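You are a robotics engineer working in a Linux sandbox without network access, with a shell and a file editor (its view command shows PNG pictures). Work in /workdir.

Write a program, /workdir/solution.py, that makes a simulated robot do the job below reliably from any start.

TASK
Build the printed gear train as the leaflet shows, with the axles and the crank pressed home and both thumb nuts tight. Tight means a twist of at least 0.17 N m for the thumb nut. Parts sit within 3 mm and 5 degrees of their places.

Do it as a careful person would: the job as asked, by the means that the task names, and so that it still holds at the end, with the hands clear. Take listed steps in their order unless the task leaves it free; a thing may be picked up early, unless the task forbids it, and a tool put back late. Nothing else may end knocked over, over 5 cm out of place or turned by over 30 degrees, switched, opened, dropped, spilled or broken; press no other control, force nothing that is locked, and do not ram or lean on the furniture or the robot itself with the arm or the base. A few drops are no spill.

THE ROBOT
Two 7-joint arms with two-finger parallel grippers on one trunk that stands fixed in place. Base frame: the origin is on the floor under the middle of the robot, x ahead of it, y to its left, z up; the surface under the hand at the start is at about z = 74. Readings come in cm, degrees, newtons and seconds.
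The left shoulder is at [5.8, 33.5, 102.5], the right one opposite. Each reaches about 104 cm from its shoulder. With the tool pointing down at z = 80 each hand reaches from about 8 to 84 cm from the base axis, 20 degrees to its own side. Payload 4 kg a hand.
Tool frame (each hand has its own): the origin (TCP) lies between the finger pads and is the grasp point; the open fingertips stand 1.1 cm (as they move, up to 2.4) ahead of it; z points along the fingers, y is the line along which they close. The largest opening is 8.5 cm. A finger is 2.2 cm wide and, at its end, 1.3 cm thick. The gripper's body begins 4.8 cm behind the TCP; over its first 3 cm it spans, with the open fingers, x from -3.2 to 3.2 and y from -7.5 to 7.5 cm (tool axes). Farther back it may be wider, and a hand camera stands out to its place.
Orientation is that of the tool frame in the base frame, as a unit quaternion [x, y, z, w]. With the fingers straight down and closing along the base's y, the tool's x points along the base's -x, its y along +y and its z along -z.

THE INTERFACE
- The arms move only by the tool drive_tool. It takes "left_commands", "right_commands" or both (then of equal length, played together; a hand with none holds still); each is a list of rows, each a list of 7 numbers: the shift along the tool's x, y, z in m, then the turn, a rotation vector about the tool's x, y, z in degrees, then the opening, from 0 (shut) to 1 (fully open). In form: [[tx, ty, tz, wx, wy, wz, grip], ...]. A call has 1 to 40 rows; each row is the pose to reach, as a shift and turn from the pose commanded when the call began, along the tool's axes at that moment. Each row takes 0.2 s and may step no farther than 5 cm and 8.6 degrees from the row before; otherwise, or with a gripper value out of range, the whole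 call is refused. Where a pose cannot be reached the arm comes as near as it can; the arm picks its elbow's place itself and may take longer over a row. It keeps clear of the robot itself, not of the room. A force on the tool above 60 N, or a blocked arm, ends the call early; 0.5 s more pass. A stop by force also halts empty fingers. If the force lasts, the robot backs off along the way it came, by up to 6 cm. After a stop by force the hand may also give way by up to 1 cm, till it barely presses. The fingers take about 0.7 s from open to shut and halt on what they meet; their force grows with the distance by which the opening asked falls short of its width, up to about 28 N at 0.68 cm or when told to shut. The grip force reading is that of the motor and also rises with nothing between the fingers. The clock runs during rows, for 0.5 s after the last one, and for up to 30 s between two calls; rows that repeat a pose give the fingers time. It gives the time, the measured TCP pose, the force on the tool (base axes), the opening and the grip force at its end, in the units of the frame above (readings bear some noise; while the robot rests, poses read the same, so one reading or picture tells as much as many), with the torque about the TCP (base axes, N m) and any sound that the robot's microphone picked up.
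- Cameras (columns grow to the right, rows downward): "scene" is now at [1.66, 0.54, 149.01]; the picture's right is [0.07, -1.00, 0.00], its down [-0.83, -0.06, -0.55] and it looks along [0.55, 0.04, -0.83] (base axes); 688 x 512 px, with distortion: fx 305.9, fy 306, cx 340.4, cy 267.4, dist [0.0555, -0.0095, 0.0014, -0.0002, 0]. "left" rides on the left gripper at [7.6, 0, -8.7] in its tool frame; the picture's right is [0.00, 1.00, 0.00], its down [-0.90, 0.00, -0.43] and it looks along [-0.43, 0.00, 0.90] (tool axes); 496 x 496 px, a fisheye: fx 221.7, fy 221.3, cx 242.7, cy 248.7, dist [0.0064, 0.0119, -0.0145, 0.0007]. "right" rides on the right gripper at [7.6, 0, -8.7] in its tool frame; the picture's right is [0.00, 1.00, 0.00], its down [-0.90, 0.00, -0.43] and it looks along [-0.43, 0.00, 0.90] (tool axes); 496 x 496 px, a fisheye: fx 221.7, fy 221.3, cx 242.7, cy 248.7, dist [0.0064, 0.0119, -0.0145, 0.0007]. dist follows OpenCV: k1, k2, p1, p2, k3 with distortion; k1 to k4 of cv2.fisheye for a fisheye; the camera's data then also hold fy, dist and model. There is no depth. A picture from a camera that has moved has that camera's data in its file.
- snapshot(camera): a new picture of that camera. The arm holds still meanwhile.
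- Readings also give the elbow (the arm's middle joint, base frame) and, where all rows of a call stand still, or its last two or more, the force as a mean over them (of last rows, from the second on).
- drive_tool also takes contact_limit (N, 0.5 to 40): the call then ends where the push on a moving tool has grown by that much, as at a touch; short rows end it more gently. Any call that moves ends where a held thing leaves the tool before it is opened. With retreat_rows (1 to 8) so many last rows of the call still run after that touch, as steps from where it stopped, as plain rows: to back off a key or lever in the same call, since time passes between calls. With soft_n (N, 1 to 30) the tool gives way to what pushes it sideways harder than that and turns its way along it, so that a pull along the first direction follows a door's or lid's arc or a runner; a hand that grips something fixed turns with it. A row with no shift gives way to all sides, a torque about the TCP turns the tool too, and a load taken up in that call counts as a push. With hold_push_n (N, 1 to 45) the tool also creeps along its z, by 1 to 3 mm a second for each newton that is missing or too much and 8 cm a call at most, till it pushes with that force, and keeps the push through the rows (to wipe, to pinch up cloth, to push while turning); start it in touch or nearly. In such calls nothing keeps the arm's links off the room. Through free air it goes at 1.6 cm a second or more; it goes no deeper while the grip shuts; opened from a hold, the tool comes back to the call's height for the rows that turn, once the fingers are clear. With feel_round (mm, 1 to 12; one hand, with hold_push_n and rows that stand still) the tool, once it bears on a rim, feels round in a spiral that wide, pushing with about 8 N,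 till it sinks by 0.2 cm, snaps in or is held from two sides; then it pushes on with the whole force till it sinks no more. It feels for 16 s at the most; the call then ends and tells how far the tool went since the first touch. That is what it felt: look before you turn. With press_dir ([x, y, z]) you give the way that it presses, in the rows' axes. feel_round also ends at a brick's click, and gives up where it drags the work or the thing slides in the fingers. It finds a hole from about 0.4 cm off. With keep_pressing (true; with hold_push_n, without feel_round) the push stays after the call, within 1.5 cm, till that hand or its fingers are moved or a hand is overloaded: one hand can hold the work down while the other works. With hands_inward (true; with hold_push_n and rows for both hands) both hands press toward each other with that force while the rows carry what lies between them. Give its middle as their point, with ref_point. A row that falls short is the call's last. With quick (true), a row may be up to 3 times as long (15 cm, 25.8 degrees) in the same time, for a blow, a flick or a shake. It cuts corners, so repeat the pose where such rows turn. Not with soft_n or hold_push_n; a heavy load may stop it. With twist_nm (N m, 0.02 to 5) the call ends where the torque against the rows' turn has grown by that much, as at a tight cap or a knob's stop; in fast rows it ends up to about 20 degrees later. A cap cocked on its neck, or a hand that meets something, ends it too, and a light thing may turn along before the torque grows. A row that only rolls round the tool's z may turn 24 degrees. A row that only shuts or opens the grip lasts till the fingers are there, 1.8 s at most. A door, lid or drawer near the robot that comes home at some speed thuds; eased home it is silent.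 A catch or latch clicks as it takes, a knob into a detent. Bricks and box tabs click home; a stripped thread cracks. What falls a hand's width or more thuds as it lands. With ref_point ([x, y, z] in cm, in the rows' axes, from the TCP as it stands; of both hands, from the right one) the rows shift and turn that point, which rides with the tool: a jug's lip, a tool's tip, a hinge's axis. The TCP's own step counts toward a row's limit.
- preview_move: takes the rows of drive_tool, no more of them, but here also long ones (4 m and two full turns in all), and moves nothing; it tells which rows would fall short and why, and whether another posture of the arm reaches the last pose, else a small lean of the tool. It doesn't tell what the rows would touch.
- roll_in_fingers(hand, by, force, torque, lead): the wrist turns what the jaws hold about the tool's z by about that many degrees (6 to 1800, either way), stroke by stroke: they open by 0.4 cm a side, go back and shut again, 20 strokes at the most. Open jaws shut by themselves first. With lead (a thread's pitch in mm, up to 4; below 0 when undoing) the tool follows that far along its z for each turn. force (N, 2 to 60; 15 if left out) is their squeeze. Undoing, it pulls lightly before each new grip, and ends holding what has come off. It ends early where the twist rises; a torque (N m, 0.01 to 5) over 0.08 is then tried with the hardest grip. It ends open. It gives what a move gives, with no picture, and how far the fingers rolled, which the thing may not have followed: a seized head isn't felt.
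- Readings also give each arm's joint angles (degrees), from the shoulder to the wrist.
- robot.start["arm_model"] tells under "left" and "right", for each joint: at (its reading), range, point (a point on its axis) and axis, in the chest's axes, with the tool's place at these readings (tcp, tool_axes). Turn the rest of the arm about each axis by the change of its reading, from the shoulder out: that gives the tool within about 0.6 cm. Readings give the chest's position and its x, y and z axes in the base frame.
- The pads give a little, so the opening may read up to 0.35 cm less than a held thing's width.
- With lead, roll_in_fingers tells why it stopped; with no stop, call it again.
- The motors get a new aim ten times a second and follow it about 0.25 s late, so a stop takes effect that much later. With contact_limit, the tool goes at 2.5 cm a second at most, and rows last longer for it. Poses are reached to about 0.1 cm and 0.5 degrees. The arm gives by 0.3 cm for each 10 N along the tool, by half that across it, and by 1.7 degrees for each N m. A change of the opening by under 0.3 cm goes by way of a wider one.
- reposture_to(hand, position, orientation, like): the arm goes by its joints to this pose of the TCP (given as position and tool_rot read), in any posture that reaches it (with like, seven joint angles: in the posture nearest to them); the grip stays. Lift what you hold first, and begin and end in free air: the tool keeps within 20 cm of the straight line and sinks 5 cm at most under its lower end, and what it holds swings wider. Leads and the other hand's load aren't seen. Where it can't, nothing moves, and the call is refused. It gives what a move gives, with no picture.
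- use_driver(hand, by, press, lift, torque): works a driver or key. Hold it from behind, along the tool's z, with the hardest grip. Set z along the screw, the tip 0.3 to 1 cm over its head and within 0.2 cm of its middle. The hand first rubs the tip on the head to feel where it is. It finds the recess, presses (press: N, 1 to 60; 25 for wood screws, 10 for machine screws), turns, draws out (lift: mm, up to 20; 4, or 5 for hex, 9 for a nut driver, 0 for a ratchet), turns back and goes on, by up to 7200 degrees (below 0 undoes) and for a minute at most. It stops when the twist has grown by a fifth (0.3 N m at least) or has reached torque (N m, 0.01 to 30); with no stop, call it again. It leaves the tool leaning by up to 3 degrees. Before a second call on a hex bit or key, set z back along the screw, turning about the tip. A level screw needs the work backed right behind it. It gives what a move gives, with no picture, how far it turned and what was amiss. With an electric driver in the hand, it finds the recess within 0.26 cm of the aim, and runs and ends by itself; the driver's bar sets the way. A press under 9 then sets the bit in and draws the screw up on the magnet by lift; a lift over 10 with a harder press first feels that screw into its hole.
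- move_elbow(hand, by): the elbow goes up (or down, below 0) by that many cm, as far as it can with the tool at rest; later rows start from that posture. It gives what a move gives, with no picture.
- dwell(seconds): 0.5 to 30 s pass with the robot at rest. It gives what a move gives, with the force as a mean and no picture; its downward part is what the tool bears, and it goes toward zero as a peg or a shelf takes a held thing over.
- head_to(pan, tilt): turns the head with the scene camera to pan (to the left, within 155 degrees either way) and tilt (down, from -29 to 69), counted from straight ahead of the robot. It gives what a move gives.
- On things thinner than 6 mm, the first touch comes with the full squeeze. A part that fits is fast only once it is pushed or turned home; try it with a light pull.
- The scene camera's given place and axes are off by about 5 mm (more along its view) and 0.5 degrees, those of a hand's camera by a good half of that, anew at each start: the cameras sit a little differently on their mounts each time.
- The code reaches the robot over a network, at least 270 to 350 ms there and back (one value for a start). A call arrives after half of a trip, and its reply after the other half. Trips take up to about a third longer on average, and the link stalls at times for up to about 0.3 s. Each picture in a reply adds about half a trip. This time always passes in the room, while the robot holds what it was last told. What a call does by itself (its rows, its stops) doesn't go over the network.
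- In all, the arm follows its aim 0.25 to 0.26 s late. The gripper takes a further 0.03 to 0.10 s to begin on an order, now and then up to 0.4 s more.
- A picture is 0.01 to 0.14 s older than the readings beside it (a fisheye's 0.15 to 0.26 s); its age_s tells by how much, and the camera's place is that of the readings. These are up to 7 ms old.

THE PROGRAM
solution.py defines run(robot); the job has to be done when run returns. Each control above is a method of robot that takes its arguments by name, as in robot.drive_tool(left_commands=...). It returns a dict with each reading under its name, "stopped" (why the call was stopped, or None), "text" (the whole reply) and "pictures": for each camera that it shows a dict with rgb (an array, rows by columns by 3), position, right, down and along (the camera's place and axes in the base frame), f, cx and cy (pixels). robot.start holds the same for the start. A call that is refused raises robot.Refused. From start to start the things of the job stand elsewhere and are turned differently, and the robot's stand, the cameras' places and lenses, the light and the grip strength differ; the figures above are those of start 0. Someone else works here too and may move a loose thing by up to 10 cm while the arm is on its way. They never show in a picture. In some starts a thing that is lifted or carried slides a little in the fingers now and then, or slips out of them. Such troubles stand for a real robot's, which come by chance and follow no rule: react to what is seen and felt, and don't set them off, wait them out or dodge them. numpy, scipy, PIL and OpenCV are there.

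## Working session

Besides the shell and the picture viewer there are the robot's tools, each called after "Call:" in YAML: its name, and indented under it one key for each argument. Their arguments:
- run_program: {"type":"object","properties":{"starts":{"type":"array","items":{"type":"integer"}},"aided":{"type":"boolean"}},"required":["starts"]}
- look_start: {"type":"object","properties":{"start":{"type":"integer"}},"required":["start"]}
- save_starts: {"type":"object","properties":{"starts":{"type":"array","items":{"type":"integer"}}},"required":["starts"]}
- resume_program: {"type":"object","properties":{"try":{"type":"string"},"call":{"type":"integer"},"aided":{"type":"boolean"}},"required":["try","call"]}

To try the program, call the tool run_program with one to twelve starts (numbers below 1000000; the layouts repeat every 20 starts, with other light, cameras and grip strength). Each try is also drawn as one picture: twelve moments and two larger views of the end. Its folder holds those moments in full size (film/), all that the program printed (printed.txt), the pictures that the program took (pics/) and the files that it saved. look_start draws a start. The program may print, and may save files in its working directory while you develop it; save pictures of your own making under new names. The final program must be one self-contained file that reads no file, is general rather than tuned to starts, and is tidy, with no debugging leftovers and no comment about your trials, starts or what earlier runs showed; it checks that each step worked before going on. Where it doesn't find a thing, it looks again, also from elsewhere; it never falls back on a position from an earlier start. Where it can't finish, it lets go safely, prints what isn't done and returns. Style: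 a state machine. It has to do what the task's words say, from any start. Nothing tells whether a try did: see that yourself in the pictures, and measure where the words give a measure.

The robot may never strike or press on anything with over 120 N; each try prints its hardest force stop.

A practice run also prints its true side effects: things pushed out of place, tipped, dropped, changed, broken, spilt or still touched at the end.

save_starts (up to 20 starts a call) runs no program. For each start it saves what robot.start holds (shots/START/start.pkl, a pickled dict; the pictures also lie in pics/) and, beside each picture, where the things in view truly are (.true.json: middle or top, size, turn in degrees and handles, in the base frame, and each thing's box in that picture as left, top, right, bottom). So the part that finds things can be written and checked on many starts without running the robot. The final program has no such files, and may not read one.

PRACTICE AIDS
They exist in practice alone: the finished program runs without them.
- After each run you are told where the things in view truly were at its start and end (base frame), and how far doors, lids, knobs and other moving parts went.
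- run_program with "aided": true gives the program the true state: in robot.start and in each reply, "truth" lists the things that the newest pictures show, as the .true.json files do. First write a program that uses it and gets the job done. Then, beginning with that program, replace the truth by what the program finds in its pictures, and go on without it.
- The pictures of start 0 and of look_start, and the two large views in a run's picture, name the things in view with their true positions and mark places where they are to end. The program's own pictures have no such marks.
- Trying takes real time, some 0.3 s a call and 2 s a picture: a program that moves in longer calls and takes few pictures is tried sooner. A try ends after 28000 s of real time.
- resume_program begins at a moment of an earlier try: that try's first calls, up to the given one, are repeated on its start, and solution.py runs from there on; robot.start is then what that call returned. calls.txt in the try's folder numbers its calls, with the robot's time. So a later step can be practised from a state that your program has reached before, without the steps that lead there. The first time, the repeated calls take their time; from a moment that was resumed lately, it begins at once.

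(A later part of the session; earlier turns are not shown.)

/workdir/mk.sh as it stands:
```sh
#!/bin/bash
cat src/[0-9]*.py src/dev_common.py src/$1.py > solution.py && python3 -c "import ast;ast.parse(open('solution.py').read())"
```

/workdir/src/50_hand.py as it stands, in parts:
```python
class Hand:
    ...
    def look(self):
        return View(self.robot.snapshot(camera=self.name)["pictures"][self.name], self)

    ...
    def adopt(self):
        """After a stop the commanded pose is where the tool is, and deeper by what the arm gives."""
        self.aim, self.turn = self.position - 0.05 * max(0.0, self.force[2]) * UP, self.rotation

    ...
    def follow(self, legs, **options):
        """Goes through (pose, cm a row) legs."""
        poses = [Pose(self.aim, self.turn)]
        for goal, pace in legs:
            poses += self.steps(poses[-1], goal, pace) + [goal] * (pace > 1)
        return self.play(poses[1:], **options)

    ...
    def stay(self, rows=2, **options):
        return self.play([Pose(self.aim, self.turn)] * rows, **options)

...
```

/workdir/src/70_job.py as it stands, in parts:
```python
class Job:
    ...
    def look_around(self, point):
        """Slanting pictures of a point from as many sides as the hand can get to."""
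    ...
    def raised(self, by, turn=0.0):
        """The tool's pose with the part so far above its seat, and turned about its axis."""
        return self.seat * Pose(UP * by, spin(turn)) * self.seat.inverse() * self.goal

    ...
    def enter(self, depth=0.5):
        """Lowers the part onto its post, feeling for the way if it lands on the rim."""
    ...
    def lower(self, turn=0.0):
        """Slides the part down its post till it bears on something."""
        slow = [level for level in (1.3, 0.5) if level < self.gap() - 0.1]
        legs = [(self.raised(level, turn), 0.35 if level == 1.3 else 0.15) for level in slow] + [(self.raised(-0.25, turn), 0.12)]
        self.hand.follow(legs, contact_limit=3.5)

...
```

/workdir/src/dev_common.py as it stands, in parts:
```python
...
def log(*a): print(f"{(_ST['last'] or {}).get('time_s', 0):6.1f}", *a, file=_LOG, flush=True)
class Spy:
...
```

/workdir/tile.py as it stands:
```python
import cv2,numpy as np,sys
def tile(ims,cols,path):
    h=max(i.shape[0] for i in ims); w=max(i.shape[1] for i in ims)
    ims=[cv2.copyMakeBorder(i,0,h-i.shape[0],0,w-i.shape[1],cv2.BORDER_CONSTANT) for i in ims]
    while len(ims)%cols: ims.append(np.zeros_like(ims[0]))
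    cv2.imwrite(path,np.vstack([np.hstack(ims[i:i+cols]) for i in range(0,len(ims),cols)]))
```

```bash
cd /workdir && cat src/50_hand.py src/60_plan.py
```

```text
class Hand:
    """One arm. Rows are relative to the commanded pose, so that pose is tracked here as aim and turn."""

    FULL_OPENING = 8.6
    UPPER_ARM, FOREARM, WRIST_TO_TCP = 42.1, 31.4, 31.0
    PARKED_JOINTS = [-48.0, 28.0, -48.0, 92.0, 22.0, 70.0, 132.0]

    def __init__(self, robot, name):
        self.robot, self.name, self.reply = robot, name, robot.start
        self.side = 1 if name == "left" else -1
        self.shoulder = np.add(robot.start["chest position"], robot.start["arm_model"][name]["point"][1])
        self.parking = Pose((46, self.side * 46, 98), facing(self.side * 45))
        self.aim, self.turn, self.opening = self.position, self.rotation, self.width
        self.mount, self.bias = np.zeros(6), np.zeros(3)
        self.load = None

    def reading(self, key):
        return np.array(self.reply[f"{self.name}_{key}"], float)

    position = property(lambda self: self.reading("position"))
    rotation = property(lambda self: Rot.from_quat(self.reading("tool_rot")))
    pose = property(lambda self: Pose(self.position, self.rotation))
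    force = property(lambda self: self.reading("contact_force"))
    width = property(lambda self: float(self.reading("gripper_width")))

    def look(self):
        return View(self.robot.snapshot(camera=self.name)["pictures"][self.name], self)

    def split(self, rotation):
        """An orientation as its lean and its yaw, the yaw counted the way that the wrist can roll."""
        lean = swing(-UP, rotation.apply(UP))
        yaw = bearing((lean.inv() * rotation).apply([-1, 0, 0]))
        return lean.as_rotvec(), self.side * ((self.side * yaw + 35) % 360 - 35)

    def strain(self, pose):
        """0 for an easy pose, more near the arm's limits, infinite beyond them."""
        span = pose.p - self.WRIST_TO_TCP * pose.axis - self.shoulder
        length, across = np.linalg.norm(span), -self.side * pose.p[1]
        if not 26.8 < length < 72.4 or across > 24:
            return np.inf
        upward = UP - span * span[2] / length ** 2
        bend = np.arccos((length ** 2 + self.FOREARM ** 2 - self.UPPER_ARM ** 2) / (2 * length * self.FOREARM))
        forearm = span / length * np.cos(bend) - upward / np.linalg.norm(upward) * np.sin(bend)
        roll = self.side * (self.split(pose.r)[1] - 0.6 * bearing(span))
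        if forearm @ pose.axis < np.cos(np.radians(111)) or not -5 < roll < 290:
            return np.inf
        return max(0, length - 66) / 3 + max(0, 31 - length) / 2 + max(0, across) / 15 + abs(roll - 100) / 100

    def steps(self, start, goal, pace):
        """Poses along a straight line, each within a row's limits of the one before."""
        (lean0, yaw0), (lean1, yaw1) = self.split(start.r), self.split(goal.r)
        degrees = abs(yaw1 - yaw0) + np.degrees(np.linalg.norm(lean1 - lean0))
        count = int(max(1, np.ceil(np.linalg.norm(goal.p - start.p) / pace - 1e-6), np.ceil(degrees / 8.2)))
        return [Pose(start.p + (goal.p - start.p) * t,
                     Rot.from_rotvec(lean0 + (lean1 - lean0) * t) * facing(yaw0 + (yaw1 - yaw0) * t))
                for t in np.arange(1, count + 1) / count]

    def play(self, poses, **options):
        """Drives through the poses, in as many calls as it takes. Returns why it stopped, or None."""
        while poses:
            rows, back = [], self.turn.inv()
            for pose in poses[:40]:
                turn = (back * pose.r).as_rotvec(degrees=True)
                if np.linalg.norm(turn) > 170:
                    break
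                rows.append([*(back.apply(pose.p - self.aim) / 100), *turn, min(1.0, self.opening / self.FULL_OPENING)])
            goal, poses = poses[len(rows) - 1], poses[len(rows):]
            self.reply = self.robot.drive_tool(**{f"{self.name}_commands": rows}, **options)
            stopped, short = self.reply["stopped"], "out of reach" in self.reply["text"]
            if stopped or short or "hold_push_n" in options:
                self.adopt()
            else:
                self.track(goal)
            if self.load and self.width < 0.5 * self.load.width:
                raise Slipped(f"the {self.load.name} slipped out of the fingers")
            if stopped:
                return stopped
            if short and not poses and (np.linalg.norm(goal.p - self.aim) > 0.5 or (goal.r * self.turn.inv()).magnitude() > 0.04):
                raise OutOfReach(f"the {self.name} hand cannot reach its goal")
        return None

    def adopt(self):
        """After a stop the commanded pose is where the tool is, and deeper by what the arm gives."""
        self.aim, self.turn = self.position - 0.05 * max(0.0, self.force[2]) * UP, self.rotation

    def track(self, goal):
        """In free air a part of the difference between the goal and the reading is put down to drift."""
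        self.aim, self.turn = goal.p, goal.r
        if np.linalg.norm(self.force) < 2.5:
            self.aim = self.aim + 0.45 * (self.position - self.aim)
            self.turn = Rot.from_rotvec(0.4 * (self.rotation * self.turn.inv()).as_rotvec()) * self.turn

    def follow(self, legs, **options):
        """Goes through (pose, cm a row) legs."""
        poses = [Pose(self.aim, self.turn)]
        for goal, pace in legs:
            poses += self.steps(poses[-1], goal, pace) + [goal] * (pace > 1)
        return self.play(poses[1:], **options)

    def shift(self, by, pace=1.0, **options):
        return self.follow([(Pose(self.aim + by, self.turn), pace)], **options)

    def stay(self, rows=2, **options):
        return self.play([Pose(self.aim, self.turn)] * rows, **options)

    def travel(self, goal, height):
        """Straight up to the height, across, and straight down to the goal."""
        legs = [(Pose(at(self.aim, height), self.turn), 2.5)] if self.aim[2] < height - 0.3 else []
        if goal.p[2] < height - 0.3:
            legs += [(Pose(at(goal.p, height), goal.r), 4.5), (goal, 2.0)]
        else:
            legs += [(goal, 4.5)]
        stopped = self.follow(legs)
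        if stopped:
            raise Trouble(f"the {self.name} hand was stopped on its way: {stopped}")

    def settle(self, goal, within=0.06):
        """Corrects the last fraction of a millimetre."""
        for _ in range(5):
            if np.linalg.norm((self.position - goal.p) * [1, 1, 0.4]) < within and (goal.r * self.rotation.inv()).magnitude() < 0.007:
                return
            self.follow([(goal, 1.0)])

    def set_opening(self, opening):
        self.opening, self.load = opening, None
        self.stay()

    def take_posture(self):
        """Brings the arm to its parking pose in its usual posture."""
        self.reply = self.robot.reposture_to(hand=self.name, position=list(self.parking.p),
                                             orientation=list(self.parking.r.as_quat()), like=self.PARKED_JOINTS)
        self.adopt()

    def park(self, height):
        if np.linalg.norm(self.aim - self.parking.p) > 2:
            self.travel(self.parking, height)
            if np.abs(self.reading("joint angles") - self.PARKED_JOINTS).max() > 20:
                self.take_posture()


CLEAR = TABLE + STUD_TOP + 1.4
GAP = 1.4


class Grasp:
    """A way to take a part: with which hand, where the tool goes, and how the part then sits in the tool."""

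    def __init__(self, hand, part, pose, tool, pitch):
        self.hand, self.part, self.tool, self.pitch = hand, part, tool, pitch
        self.held = tool.inverse() * pose
        self.direct, self.cost = False, 0.0


def gripper_points(width):
    return np.vstack([box(low, high, np.ceil(np.abs(np.subtract(high, low)) / spacing).astype(int) + 1)
                      for (low, high), spacing in zip(gripper_boxes(width), [0.7, 1.2, 1.5] * 2 + [2.0] * 3)])


def carrying_height(rotation, points):
    """How high the TCP must be for these points of the tool frame to pass over everything."""
    return CLEAR - rotation.apply(points)[:, 2].min()


class Planner:
    """Chooses grasps and places for one part by the arms' reach and by what stands in the way."""

    def __init__(self, bench, hands, part):
        self.bench, self.hands, self.part = bench, hands, part
        heights = bench.heights(but=[part])
        self.near, self.wide = (cv2.dilate(heights, cv2.getStructuringElement(cv2.MORPH_ELLIPSE, (n, n))) for n in (3, 9))
        self.gripper = gripper_points(part.width + GAP)
        self.fingertips = box(*gripper_boxes(part.width)[0]) * np.array([[1, 1, 1], [1, -1, 1]])[:, None]

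    def crowding(self, tool):
        """0 where the gripper has room, about 1 where it is close to something, far more where it hits."""
        points = tool(self.gripper)
        cells, level = self.bench.grid.index(points), points[:, 2] - TABLE - 0.05
        return sum(weight * min(3.0, max(0.0, (heights[cells] - level).max())) for heights, weight in ((self.near, 8), (self.wide, 1)))

    def effort(self, hand, tool):
        """The cost of going down to this pose from the carrying height."""
        above = Pose(tool.p + UP * max(1.0, CLEAR - TABLE - 0.5 + min(0.0, TABLE + 3 - tool.p[2])), tool.r)
        strain = max(hand.strain(tool), hand.strain(above))
        return strain if np.isinf(strain) else strain + self.crowding(tool)

    def tool_on(self, pose, yaw, pitch, along=0.0):
        """The tool holding the part, turned and leant in the part's own frame."""
        part, corner = self.part, 0.75 * np.clip(pitch / 20, -1, 1)
        rotation = (swing(UP, pose.axis) if part.round else pose.r) * facing(yaw, pitch)
        height = part.grip + (1.1 - abs(corner)) * abs(np.sin(np.radians(pitch)))
        tool = Pose(pose([along, 0, height]) - rotation.apply([corner, 0, tip_length(part.width)]), rotation)
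        return Pose(tool.p + UP * max(0.0, TABLE + 0.15 - tool(self.fingertips)[..., 2].min()), rotation)

    def grasps(self, pose):
        part, ends = self.part, [pose]
        if part.reversible and pose.tilt > 45:
            ends.append(pose * Pose(2 * part.middle, Rot.from_euler("x", np.pi)))
        for end in ends:
            yaws = np.arange(0, 360, 15 if part.round and end.tilt < 30 else 180) + part.round * bearing(end.axis)
            pitches = (0, -15, 15, -30) if end.tilt < 45 else (-75, -62, -50, 35)
            for yaw, pitch, along in product(yaws, pitches, (0, -1.9, 1.9, -3.5, 3.5) if part.kind == "bridge" else (0,)):
                tool = self.tool_on(end, yaw, pitch, along)
                for hand in self.hands if tool.tilt > 115 else []:
                    grasp = Grasp(hand, part, end, tool, pitch)
                    grasp.cost = self.effort(hand, tool) + abs(along) / 2 + (180 - tool.tilt) / 20 + abs(pitch) / 30
                    if np.isfinite(grasp.cost):
                        yield grasp

    def over_seat(self, hand, held, seat):
        """The tool's pose with the held part on its seat, the fingers closing across the base, and the cost of that."""
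        upright = Rot.from_rotvec([0, 0, -np.radians(held.inverse().yaw)]) if self.part.round else Rot.identity()
        options = []
        for turn in (0, 180, 20, -20, 160, 200) if self.part.round else (0,):
            tool = seat * Pose((0, 0, 0), spin(turn) * upright) * held.inverse()
            above = Pose(tool.p + UP * (CLEAR - seat.p[2]), tool.r)
            options.append((max(hand.strain(tool), hand.strain(above)) + 2 * (turn % 180 > 0), tool))
        return min(options, key=lambda option: option[0])

    def best_grasp(self, pose, tried=()):
        """The best grasp, where possible one from which the part can go straight to its seat."""
        seat, best = self.bench.base * self.part.seat, None
        grasps = list(self.grasps(pose))
        for grasp in grasps:
            grasp.cost += 3 * sum(grasp.hand is old.hand and (grasp.tool.r * old.tool.r.inv()).magnitude() < 0.4 for old in tried)
        for grasp in sorted(grasps, key=lambda grasp: grasp.cost):
            if best and grasp.cost > best.cost:
                break
            fitting = self.over_seat(grasp.hand, grasp.held, seat)[0] if grasp.pitch == 0 and pose.tilt < 4 else np.inf
            grasp.direct = bool(np.isfinite(fitting))
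            grasp.cost += fitting if grasp.direct else 8
            best = grasp if best is None or grasp.cost < best.cost else best
        return best

    def rest_for(self, hand, held):
        """A free place where the hand can stand its part upright so that it can be taken again properly."""
        bench, part, grid = self.bench, self.part, self.bench.grid
        free = bench.bare & (self.near == 0)
        room = cv2.distanceTransform(free.astype(np.uint8), cv2.DIST_L2, 3)[::7, ::7] * grid.cell
        places, seat = grid.xy[::7, ::7], bench.base(part.seat.p)
        cost = (np.linalg.norm(places - hand.aim[:2], axis=-1) + np.linalg.norm(places - seat[:2], axis=-1)) / 30
        cost += 8 - np.minimum(room - 0.5 * part.radius, 8)
        usable = (room > 3 + 0.5 * part.radius) & (np.abs(places[..., 0] - bench.base.p[0] - 8) < 16)
        for xy in places[usable][np.argsort(cost[usable])][:40]:
            poses = [part.resting(xy, spin(yaw)) for yaw in range(0, 360, 30)]
            efforts = [self.effort(hand, pose * held.inverse()) for pose in poses]
            for effort, pose in sorted(zip(efforts, poses), key=lambda option: option[0])[:1 if part.round else 4]:
                again = self.best_grasp(pose) if effort < 5 else None
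                if again and again.direct and again.cost < 7:
                    return pose
        raise Trouble(f"there is no free place for the {part.name}")
```

```bash
cd /workdir && cat src/70_job.py src/dev_common.py
```

```text
class Job:
    """The state machine. Each state is a method that returns the next state."""

    def __init__(self, robot):
        self.robot, self.bench = robot, Bench()
        self.hands = [Hand(robot, "left"), Hand(robot, "right")]
        self.hand, self.part, self.grasp, self.held = self.hands[0], None, None, None
        self.tried, self.views, self.calibrated = [], [], False
        self.loose_nuts, self.setbacks = self.bench.of_kind("nut"), 0

    def run(self):
        state = self.prepare
        while state:
            try:
                state = state()
            except (Trouble, self.robot.Refused) as trouble:
                state = self.recover(trouble)

    # Helpers

    def safe_height(self, rotation):
        """The height of the TCP at which the fingers and what they hold pass over everything."""
        points = box((-1.1, -2, 0), (1.1, 2, 2.5))
        if self.hand.load:
            points = np.vstack([points, self.held(self.part.points)])
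        return max(carrying_height(r, points) for r in (rotation, self.hand.turn)) + 2.6 * self.bench.parts[-1].fitted

    def go(self, goal):
        self.hand.travel(goal, self.safe_height(goal.r))

    def go_over(self, goal):
        self.go(Pose(at(goal.p, self.safe_height(goal.r)), goal.r))

    def use(self, hand):
        for other in self.hands:
            if other is not hand:
                self.hand = other
                other.park(self.safe_height(other.parking.r))
        self.hand = hand

    def look_down_on(self, point, rotation, beyond=0.0):
        """A picture from as nearly over the point as the hand can get, or from a little short of it."""
        planner, offset = Planner(self.bench, self.hands, self.part), rotation.apply(CAMERA_IN_TOOL + [beyond, 0, 0])
        poses = [Pose(at(point - share * offset, self.safe_height(rotation)), rotation) for share in (1, 0.75, 0.5, 0.25, 0)]
        self.go(next((pose for pose in poses if self.hand.strain(pose) + planner.crowding(pose) * 9 < 9), poses[-1]))
        return self.hand.look()

    def look_around(self, point):
        """Slanting pictures of a point from as many sides as the hand can get to."""
        planner, views = Planner(self.bench, self.hands, self.part), []
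        yaws = self.hand.side * np.arange(10, 290, 90)
        for yaw in sorted(yaws, reverse=self.hand.side * (self.hand.split(self.hand.turn)[1] - yaws.mean()) * self.hand.side > 0):
            for pitch in (15, 0, -15):
                rotation = facing(yaw, pitch)
                pose = Pose(at(point + rotation.apply([2, 0, -7]), self.safe_height(rotation)), rotation)
                if self.hand.strain(pose) + planner.crowding(pose) * 9 < 9:
                    self.go(pose)
                    views.append(self.hand.look())
                    break
        return views

    def pictures_from(self, poses_of):
        views = []
        for hand in sorted(self.hands, key=lambda hand: hand is not self.hand):
            self.use(hand)
            hand.opening = hand.FULL_OPENING
            for pose in poses_of(hand):
                if np.isfinite(hand.strain(pose)):
                    try:
                        self.go(pose)
                    except OutOfReach:
                        hand.adopt()
                    views.append(hand.look())
        return views

    # States

    def prepare(self):
        for hand in self.hands:
            hand.take_posture()
        return self.survey

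    def survey(self):
        """Looks over the whole table and finds the base, the rack and the parts that are still loose."""
        bench, aside = self.bench, 3 * (self.setbacks % 3)

        def row(hand, x):
            return [Pose((x, hand.side * y, 96), facing(hand.side * 20, 8)) for y in (35 - aside, 12 - aside)]

        def round_base(hand):
            turns = [(hand.side * yaw, pitch) for yaw, pitch in ((20, 22), (20, 0), (110, 0), (200, 0), (200, -22))]
            return [Pose(at(bench.base.p + facing(yaw).apply([0.3 * pitch, 0, 0]) - facing(yaw, pitch).apply(CAMERA_IN_TOOL), 89),
                         facing(yaw, pitch)) for yaw, pitch in turns]

        views = self.pictures_from(lambda hand: row(hand, 45))
        bench.find_base(views)
        views += self.pictures_from(lambda hand: row(hand, min(bench.base.p[0] + 21, 68)) + round_base(hand))
        if not self.calibrated:
            base, agreeing = calibrate(self.hands, views, bench.BASE_RIM, bench.base)
            if agreeing < 0.75:
                raise Trouble("the pictures of the base do not agree")
            bench.base, self.calibrated = Pose(at(base.p, TABLE), base.r), True
        bench.follow_base(views)
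        bench.find_loose(views)
        return self.choose

    def choose(self):
        """Takes the next step of the leaflet."""
        part = next((part for part in self.bench.parts if not part.fitted), None)
        if self.loose_nuts and (part is None or part.kind == "crank"):
            self.part = self.loose_nuts[0]
            return self.tighten
        if part is not self.part:
            self.part, self.tried = part, []
        return self.find if part else self.inspect

    def plan(self):
        self.grasp = Planner(self.bench, self.hands, self.part).best_grasp(self.part.pose, self.tried)
        if self.grasp is None:
            raise Lost(f"no hand reaches the {self.part.name}")
        self.use(self.grasp.hand)
        self.hand.opening = self.part.width + GAP

    def find(self):
        """Looks at the part from close by to learn exactly how it stands."""
        bench, part = self.bench, self.part
        if part.pose is None:
            raise Lost(f"the {part.name} is nowhere to be seen")
        self.plan()
        centre = part.pose(part.middle)
        self.views = [self.look_down_on(centre, self.grasp.tool.r, 1.5 * (part.kind == "axle"))]
        if part.kind == "axle":
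            tops = axle_tops(self.views[0], part.pose(2 * part.middle), 1.5)
            if not tops:
                raise Lost(f"{part.name} is not in its place")
            part.pose = Pose(tops[0] - 2 * part.middle)
        elif part.kind == "bridge":
            part.pose = bench.measure_bridge(self.views + [self.look_down_on(part.pose([-7.5, 0, 0]), self.grasp.tool.r)], part.pose)
        else:
            pose, overlap = bench.match(part, self.views, centre)
            if overlap < 0.5:
                raise Lost(f"the {part.name} is not where it was")
            if overlap < 0.78 or pose.tilt > 4 or not part.round or self.tried:
                self.views += self.look_around(pose(part.middle))
                pose, overlap = bench.examine(part, self.views, pose(part.middle))
            if overlap < 0.68:
                raise Lost(f"what was taken for the {part.name} is something else")
            part.pose = pose
        return self.pick

    def pick(self):
        part = self.part
        self.plan()
        hand, grasp = self.hand, self.grasp
        self.tried.append(grasp)
        tips = grasp.tool(box((-1.1, -2, 2.5), (1.1, 2, 2.5)))[:, 2].min()
        hover = Pose(grasp.tool.p + UP * (part.pose(part.points)[:, 2].max() + 1.2 - tips), grasp.tool.r)
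        self.go(hover)
        if part.colour != "steel" and part.kind != "bridge":
            view = hand.look()
            if fit_outline([view], part, part.pose, [X, Y], reach=0.2)[1][0] < 0.65:
                raise Lost(f"the {part.name} does not stand as it seemed to")
        hand.settle(hover, 0.12)
        stopped = hand.follow([(Pose(grasp.tool.p + 0.5 * UP, grasp.tool.r), 0.5), (grasp.tool, 0.2)], contact_limit=4)
        if stopped and hand.position[2] > grasp.tool.p[2] + 0.3:
            raise Trouble(f"the fingers met something beside the {part.name}")
        self.held = hand.pose.inverse() * part.pose * (part.pose.inverse() * grasp.tool * grasp.held)
        self.held.p[1] = grasp.held.p[1]
        hand.set_opening(0)
        if abs(hand.width - part.width) > 0.35:
            hand.set_opening(part.width + GAP)
            raise Lost(f"the fingers did not close on the {part.name}")
        hand.load = part
        if hand.shift(part.pose.axis * 1.5 if part.kind == "axle" else UP * 1.0, 0.5, contact_limit=12):
            raise Trouble(f"the {part.name} does not come free")
        return self.offer if grasp.direct else self.set_down

    def set_down(self):
        """Stands the part upright on a free place, from where it can be taken in the proper way."""
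        hand, part = self.hand, self.part
        pose = Planner(self.bench, self.hands, part).rest_for(hand, self.held)
        tool = pose * self.held.inverse()
        self.go(Pose(tool.p + UP, tool.r))
        hand.follow([(Pose(tool.p - 0.8 * UP, tool.r), 0.1)], contact_limit=2)
        part.pose, self.tried = part.resting(hand.pose(self.held(part.middle)), pose.r), []
        self.let_go()
        self.setbacks += 1
        return self.find

    def let_go(self):
        hand = self.hand
        hand.set_opening(self.part.width + 1.1)
        hand.follow([(Pose(at(hand.aim, self.safe_height(hand.turn)), hand.turn), 1.5)])

    def offer(self):
        """Carries the part to the base, measures both once more, and holds it just over its place."""
        bench, hand, part = self.bench, self.hand, self.part
        planner, seat = Planner(bench, self.hands, part), bench.base * part.seat
        rotation = planner.over_seat(hand, self.held, seat)[1].r
        view = self.look_down_on(seat.p, rotation, -7.6 if part.kind == "bridge" else 1.5)
        self.held = bench.in_hand(part, view, self.held)
        bench.follow_base([view.without([(view.tool * self.held)(solid) for solid in part.solids])])
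        self.seat = bench.seat_of(part, view)
        self.goal = planner.over_seat(hand, self.held, self.seat)[1]
        self.drop = TABLE + part.entry - self.seat.p[2]
        hover = self.raised(self.drop + 0.5)
        self.go(hover)
        hand.settle(hover)
        return self.fit

    def raised(self, by, turn=0.0):
        """The tool's pose with the part so far above its seat, and turned about its axis."""
        return self.seat * Pose(UP * by, spin(turn)) * self.seat.inverse() * self.goal

    def gap(self):
        """How far the held part still is from its seat."""
        return float((self.hand.position - self.goal.p) @ self.seat.axis)

    def fit(self):
        return getattr(self, "fit_" + {"axle": "axle", "nut": "nut", "bridge": "bridge", "crank": "crank"}.get(self.part.kind, "loose"))

    def enter(self, depth=0.5):
        """Lowers the part onto its post, feeling for the way if it lands on the rim."""
        hand = self.hand
        hand.follow([(self.raised(self.drop - depth), 0.1)], contact_limit=2.5)
        if self.gap() > self.drop - depth + 0.15:
            hand.stay(4, hold_push_n=7, feel_round=4)
        if self.gap() > self.drop - 0.25:
            raise Trouble(f"the {self.part.name} does not go onto its post")

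    def lower(self, turn=0.0):
        """Slides the part down its post till it bears on something."""
        slow = [level for level in (1.3, 0.5) if level < self.gap() - 0.1]
        legs = [(self.raised(level, turn), 0.35 if level == 1.3 else 0.15) for level in slow] + [(self.raised(-0.25, turn), 0.12)]
        self.hand.follow(legs, contact_limit=3.5)

    def fit_loose(self):
        hand, part, turn = self.hand, self.part, 0.0
        self.enter()
        for attempt in range(9):
            if self.gap() < 0.2:
                break
            if attempt and self.gap() < 1.15 and part.kind == "gear":
                turn += 5.0 * hand.side
                hand.follow([(self.raised(1.15, turn - 5.0 * hand.side), 0.3), (self.raised(1.15, turn), 0.3)])
            elif attempt:
                hand.stay(4, hold_push_n=8, soft_n=1)
            self.lower(turn)
        if self.gap() > 0.3:
            raise Trouble(f"the {part.name} does not go down to its seat")
        return self.check

    def fit_axle(self):
        hand = self.hand
        hand.follow([(self.raised(self.drop - 0.4), 0.1)], contact_limit=3)
        hand.stay(4, hold_push_n=17, feel_round=4)
        if self.gap() > 0.3:
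            raise Trouble(f"{self.part.name} does not go into its hole")
        return self.check

    def check(self):
        self.let_go()
        self.part.fitted = True
        return self.choose

    def inspect(self):
        return self.finish

    def recover(self, trouble):
        print(trouble)
        return self.finish

    def finish(self):
        return None


def run(robot):
    Job(robot).run()


import pickle as _pk, time as _tm, traceback as _tb
np.set_printoptions(precision=2, suppress=True, linewidth=200)
_LOG = open('log.txt', 'w'); _SH = open('shots.pks', 'wb'); _ST = dict(n=0, truth=[], last=None, tag='')
def log(*a): print(f"{(_ST['last'] or {}).get('time_s', 0):6.1f}", *a, file=_LOG, flush=True)
class Spy:
    def __init__(s, robot): s.r = robot; s.start = robot.start; s.Refused = robot.Refused; _ST['last'] = robot.start
    def __getattr__(s, name):
        f = getattr(s.r, name)
        def call(**kw):
            r = f(**kw)
            if name == 'snapshot':
                cam = kw['camera']; p = dict(r['pictures'][cam]); l = _ST['last']
                p['rgb'] = cv2.imencode('.png', np.asarray(p['rgb']), [cv2.IMWRITE_PNG_COMPRESSION, 1])[1]
                p.update(tag=_ST['tag'], hand=cam, truth=r.get('truth'), t=l['time_s'])
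                if cam != 'scene': p.update(tcp=np.array(l[cam + '_position']), quat=l[cam + '_tool_rot'], width=l[cam + '_gripper_width'])
                _pk.dump(p, _SH); _SH.flush(); _ST['truth'] = r.get('truth') or []; log('snap', _ST['n'], cam, _ST['tag']); _ST['n'] += 1
                return r
            if 'time_s' not in r: return r
            _ST['last'] = r
            h = kw.get('hand') or ('left' if 'left_commands' in kw else 'right')
            ex = [l for l in r['text'].split('\n') if not l.startswith(('time_s', 'left_', 'right_', 'chest', 'head', 'stopped')) and 'joints allow' not in l]
            o = {k: v for k, v in kw.items() if 'commands' not in k and k != 'hand'}
            log(' ', h[0], len(kw.get(h + '_commands', [])) or name, o or '', np.array(r[h + '_position']), 'F', np.array(r[h + '_contact_force']), 'w', r[h + '_gripper_width'], 'q', np.array(r[h + '_joint angles']).astype(int), r['stopped'] or '', ex or '')
            return r
        return call
```

View /workdir/start0/pics/000_scene.png

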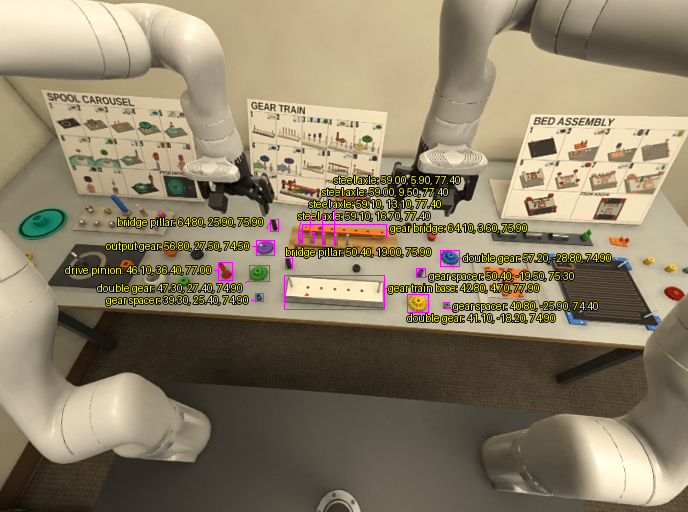

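```bash
cd /workdir && cat dv.py && cat src/exp_move.py && ls runs && ls runs/$(ls runs | tail -1) && cat truth.py pr.sh && ls v | head -80 && cat t8.py
```

```text
import sys,glob,pickle,types,numpy as np,cv2
sys.path.insert(0,'/workdir')
from tile import tile
np.set_printoptions(precision=2,suppress=True,linewidth=200)
exec(''.join(open(f).read() for f in sorted(glob.glob('/workdir/src/[0-9]*.py'))))
class NS:
    def __init__(s,**k): s.__dict__.update(k)
def pks(run):
    d=glob.glob(f'/workdir/runs/{run}')[0]; import os
    if os.path.exists(d+'/shots.pkl'): return pickle.load(open(d+'/shots.pkl','rb'))
    S=[]; f=open(d+'/shots.pks','rb')
    while True:
        try: p=pickle.load(f)
        except EOFError: return S
        p['rgb']=cv2.imdecode(p['rgb'],1); S.append(p)
def views(run,mounts=None,only=None):
    V=[]; H={h:NS(name=h,mount=np.zeros(6) if mounts is None else mounts[h],bias=np.zeros(3) if mounts is None else mounts.get('bias',np.zeros(3))) for h in('left','right')}
    for i,p in enumerate(pks(run)):
        if p['hand']=='scene': continue
        if only and not only(i,p): V.append(None); continue
        h=H.get(p['hand'])
        h.width,h.pose=p['width'],Pose(p['tcp'],Rot.from_quat(p['quat']))
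        v=View(p,h); v.tag=p['tag']; v.truth=p['truth']; v.i=i; v.p=p; V.append(v)
    return V
DATA=['010_start8','010_start17']+['011_start%d'%s for s in(21,22,23,24,25,27,29,31,34,38,39)]
def crop(v,P,r=45,f=4):
    u=np.round(v.project(P)).astype(int); im=cv2.getRectSubPix(np.ascontiguousarray(v.rgb[...,::-1]),(2*r,2*r),(float(u[0]),float(u[1])))
    return cv2.resize(im,None,fx=f,fy=f,interpolation=cv2.INTER_CUBIC)
def label(im,t): cv2.putText(im,str(t),(4,16),0,.5,(0,0,255),1); return im
M=pickle.load(open('/workdir/mounts.pkl','rb'))
P={p.name:p for p in parts_in_order()}
def which(t):
    n=t['name'];h=t['size'][2]
    if 'spacer' in n: return {0.9:'green spacer',1.8:'blue spacer',2.7:'purple spacer'}.get(h)
    return {'bridge pillar':'pillar 1','drive pinion':'pinion','output gear':'output gear','gear bridge':'bridge','steel axle':'axle 1'}.get(n)
def overlay(v,part,pose,r=45,f=4,mask=False):
    u=np.round(v.project(pose(part.middle))).astype(int); im=crop(v,pose(part.middle),r,f)
    if mask:
        m=(paint(v.balanced(),part.colour)*255*(0.4+0.6*v.valid)+40*~v.valid).clip(0,255).astype(np.uint8)
        im=cv2.cvtColor(cv2.resize(cv2.getRectSubPix(m,(2*r,2*r),(float(u[0]),float(u[1]))),None,fx=f,fy=f,interpolation=cv2.INTER_NEAREST),cv2.COLOR_GRAY2BGR)
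    for s in part.solids:
        uv=(v.project(pose(s))-u+r)*f-.5
        cv2.polylines(im,[cv2.convexHull(np.round(uv*16).astype(np.int32))],True,(255,0,255),1,cv2.LINE_AA,4)
    return im
def run(robot):
    rb=Spy(robot); L,R=Hand(rb,'left'),Hand(rb,'right')
    for a in(L,R):
        s=a.side
        a.reply=rb.reposture_to(hand=a.name,position=[48,s*33,98],orientation=list(facing(s*15).as_quat()),like=[-23,26,-50,91,21,72,135]); a.adopt()
    a=L; a.track=lambda done:(setattr(a,'aim',done[-1][0]),setattr(a,'turn',done[-1][1]))
    a.aim,a.turn=np.array([48,33,98.]),facing(15)
    def err(t): log('E',t,*(a.position-a.aim).round(3),*(a.rotation*a.turn.inv()).as_rotvec(degrees=True).round(2))
    for k in range(6):
        for goal,yaw in(((40,15,90),90),((40,-5,90),90),((55,25,90),20),((35,25,90),20)):
            a.move(goal,facing(yaw)); err('0fast')
            if k%3==0:
                for i in range(3): a.move(a.aim-[0,0,.2]); err(f'a{i}')
            elif k%3==1:
                for i in range(3): a.move(a.aim-[0,0,1],pace=.5); err(f'b{i}')
            else:
                for i in range(3):
                    a.aim=a.position; a.move(goal); err(f'c{i}')
002_start1
003_start1
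004_start0
005_start0
006_start0
007_start0
008_start0
009_start0
010_start17
010_start6
010_start8
011_start21
011_start22
011_start23
011_start24
011_start25
011_start26
011_start27
011_start29
011_start31
011_start34
011_start38
011_start39
012_start26
012_start6
013_start26
013_start31
calls.txt
film
film.png
log.txt
pics
printed.txt
shots.pks
solution.py
import json,glob,numpy as np
def truth(s):
    T=[]
    for f in sorted(glob.glob(f'/workdir/shots/{s}/pics/*.true.json')):
        for t in json.load(open(f))['things']:
            if not any(u['name']==t['name'] and u['centre']==t['centre'] for u in T): T.append(t)
    return T
#!/bin/bash
d=$(ls -d runs/$1_* | head -1)
sed 's/  */ /g; s/\[ /[/g; s/)*: the force on the tool changed by as much as was asked[^[]*/TOUCH /; s/)*: it sank and bears again[^[]*/SANK /; s/the \(left\|right\) tool went since the first touch: //' $d/printed.txt | cut -c1-${2:-600}
a.png
b.png
o0.png
o1.png
o2.png
o3.png
from dv import *
import time,os
for run in DATA:
    f=f'/tmp/bench_{run}.pkl'
    V=views(run,M[run],lambda i,p:p['tag'] in('survey','calib')); V=[v for v in V if v]
    B=Bench(); B.find_base(V); B.follow_base(V); B.find_loose(V)
    rb=NS(start=pickle.load(open('shots/0/start.pkl','rb'))); H=[Hand(rb,'left'),Hand(rb,'right')]; out=[]; t0=time.time()
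    for p in B.parts:
        if p.name=='green spacer': p.pose=p.resting(p.pose(p.middle),spin(0))
        pl=Planner(B,H,p); g=pl.best_grasp(p.pose)
        if g is None: out.append(p.name+' NONE')
        elif not g.direct or g.cost>4:
            s=f"{p.name} {p.pose.p[:2].round()} {g.hand.name[0]} y{g.hand.split(g.tool.r)[1]:.0f} p{g.pitch} c{g.cost:.1f}"
            if not g.direct:
                g.hand.aim=g.tool.p
                try: r=pl.rest_for(g.hand,g.held); s+=f" -> {r.p[:2].round()} y{g.hand.split((r*g.held.inverse()).r)[1]:.0f}"
                except Trouble as e: s+=' NOREST'
            out.append(s)
        p.fitted=True
    print(run[9:],B.base.p[:2].round(),f'{time.time()-t0:.0f}s',' | '.join(out),flush=True)
```

```bash
cd /workdir && cat >> src/dev_common.py <<'EOF'
def _true_of(part, near):
    names = {'axle': 'steel axle', 'spacer': 'gear spacer', 'pinion': 'drive pinion', 'pillar': 'bridge pillar', 'bridge': 'gear bridge', 'gear': 'gear', 'nut': 'nut', 'crank': 'crank'}
    T = [t for t in _ST['truth'] if t['name'].endswith(names[part.kind])]
    return min(T, key=lambda t: np.linalg.norm(np.array(t['centre']) - near)) if T else None
def drive(job, state=None):
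    state = state or job.prepare
    while state:
        _ST['tag'] = f"{state.__name__} {job.part.name if job.part else ''}"; c0 = _tm.process_time()
        log('==', _ST['tag']); name = state.__name__
        try:
            state = state()
        except (Trouble, job.robot.Refused) as trouble:
            log('!! TROUBLE', type(trouble).__name__, trouble); print(f"{_ST['last']['time_s']:.0f}s {name}: {trouble}"); _ST['tag'] = 'recover'
            state = job.recover(trouble)
        except Exception:
            log(_tb.format_exc()); print(_tb.format_exc()[-700:]); return
        p = job.part
        if name == 'survey':
            log('  base', job.bench.base.p, round(job.bench.base.yaw, 2), 'mounts', *[h.mount for h in job.hands])
            for q in job.bench.parts: log('   ', q.name, q.pose and (q.pose.p, round(q.pose.tilt), round(q.pose.yaw)), getattr(q, 'score', ''))
        if name == 'find' and p.pose:
            t = _true_of(p, p.pose(p.middle)); log('  found', p.pose(p.middle), round(p.pose.tilt, 1), round(p.pose.yaw, 1), 'true', t and (t['centre'], t.get('turn')))
        if name == 'offer' and hasattr(job, 'seat'):
            T = [t for t in _ST['truth'] if 'base' in t['name']]
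            log('  base', job.bench.base.p, round(job.bench.base.yaw, 2), 'true', T and (T[0]['centre'], T[0].get('turn')), 'held', job.held.p, job.held.r.as_rotvec(degrees=True), 'lean', job.seat.axis * 57.3, 'goal', job.goal.p)
        if _tm.process_time() - c0 > 2: log(f'  cpu {_tm.process_time() - c0:.1f}')
EOF
cat > src/dev_skel.py <<'EOF'
KEEP = ('axle 1', 'pinion', 'pillar 1', 'pillar 2', 'bridge', 'thumb nut 1', 'thumb nut 2', 'crank')
class J(Job):
    def choose(self):
        part = next((p for p in self.bench.parts if not p.fitted and p.name in KEEP), None)
        if part is not self.part: self.part, self.tried = part, []
        return self.find if part else None
    def find(self):
        r = Job.find(self)
        if self.part.kind in ('crank', 'nut') and len(self.views) < 2: self.look_around(self.part.pose(self.part.middle))
        return r
    def fit_bridge(self):
        hand = self.hand
        self.enter(); log('gap', self.gap()); hand.look()
        self.lower(); log('gap', self.gap()); hand.look()
        if self.gap() > 0.3:
            hand.stay(4, hold_push_n=10, feel_round=4); log('gap', self.gap())
            self.lower(); log('gap', self.gap()); hand.look()
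        return self.check
    def fit_nut(self):
        hand, rb = self.hand, self.robot
        hand.follow([(self.raised(self.drop - 0.5), 0.1)], contact_limit=2.5); log('gap', self.gap())
        if self.part.name[-1] == '2':
            hand.stay(4, hold_push_n=4, feel_round=3); log('gap', self.gap())
        hand.load = None
        for k in range(5):
            hand.reply = rb.roll_in_fingers(hand=hand.name, by=[360, 720, 1800, 1800, 1800][k], force=15, torque=0.22, lead=1.0); hand.adopt(); hand.opening = hand.width
            log('gap', self.gap(), hand.reply['text'][-400:].replace('\n', ' | ')); hand.look()
            if self.gap() < 0.1 and k > 1: break
        return self.check
    def fit_crank(self):
        hand = self.hand
        hand.follow([(self.raised(self.drop - 0.5), 0.1)], contact_limit=2.5); log('gap', self.gap()); hand.look()
        hand.stay(4, hold_push_n=15, feel_round=4); log('gap', self.gap()); hand.look()
        return self.check
    def check(self):
        r = Job.check(self); self.hand.look(); return r
    def recover(self, trouble):
        self.hand.look()
        return None
def run(robot):
    drive(J(Spy(robot)))
EOF
./mk.sh dev_skel
```

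```text
(no output)
```

Call:
run_program:
  starts: [0]
  aided: true

```text
start 0: the program ran to its end; ended at 739 s after 255 calls; force stops 0; side effects: gt nut0 on the floor; picture: runs/014_start0/film.png
truly, at the start (base frame, cm): gear train base middle [42.8, 4.7, 77.9], turned -90.0 degrees; bridge pillar middle [64.8, 25.9, 75.9], turned -136.0 degrees; bridge pillar middle [50.4, 19.0, 75.9], turned 145.0 degrees; drive pinion middle [46.1, 36.4, 77.0], turned -116.0 degrees; double gear middle [41.1, -18.2, 74.9], turned 62.0 degrees; double gear middle [47.3, 27.4, 74.9], turned 69.0 degrees; gear spacer middle [40.8, -25.9, 74.4], turned 161.0 degrees; double gear middle [57.2, -28.8, 74.9], turned 100.0 degrees; gear spacer middle [39.3, 25.4, 74.9], turned 86.0 degrees; output gear middle [56.8, 27.5, 74.5], turned 66.0 degrees; gear spacer middle [50.4, -19.5, 75.3], turned 162.0 degrees; gear bridge middle [64.1, 3.6, 75.9], turned -91.0 degrees; steel axle middle [59.1, 16.7, 77.4], turned 89.0 degrees; steel axle middle [59.1, 13.1, 77.4], turned 89.0 degrees; steel axle middle [59.0, 9.5, 77.4], turned 89.0 degrees; steel axle middle [59.0, 5.9, 77.4], turned 89.0 degrees
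truly, at the end (base frame, cm): gear train base middle [42.7, 4.0, 77.9], turned -90.0 degrees; bridge pillar middle [42.7, -8.0, 77.9], turned -137.0 degrees; bridge pillar middle [42.7, 16.0, 77.9], turned 144.0 degrees; drive pinion middle [42.7, 11.6, 79.0], turned -122.0 degrees; double gear middle [41.1, -18.2, 74.9], turned 62.0 degrees; double gear middle [47.5, 27.5, 74.9], turned 68.0 degrees; gear spacer middle [40.8, -25.9, 74.4], turned 161.0 degrees; double gear middle [57.2, -28.8, 74.9], turned 100.0 degrees; gear spacer middle [39.3, 25.4, 74.9], turned 86.0 degrees; output gear middle [56.8, 27.5, 74.5], turned 66.0 degrees; gear spacer middle [50.4, -19.5, 75.3], turned 162.0 degrees; gear bridge middle [42.7, 4.0, 80.2], turned -90.0 degrees; steel axle middle [42.7, 11.6, 78.0], turned 100.0 degrees; steel axle middle [59.2, 13.1, 77.4], turned 89.0 degrees; steel axle middle [59.1, 9.5, 77.4], turned 89.0 degrees; steel axle middle [59.1, 5.9, 77.4], turned 89.0 degrees
```

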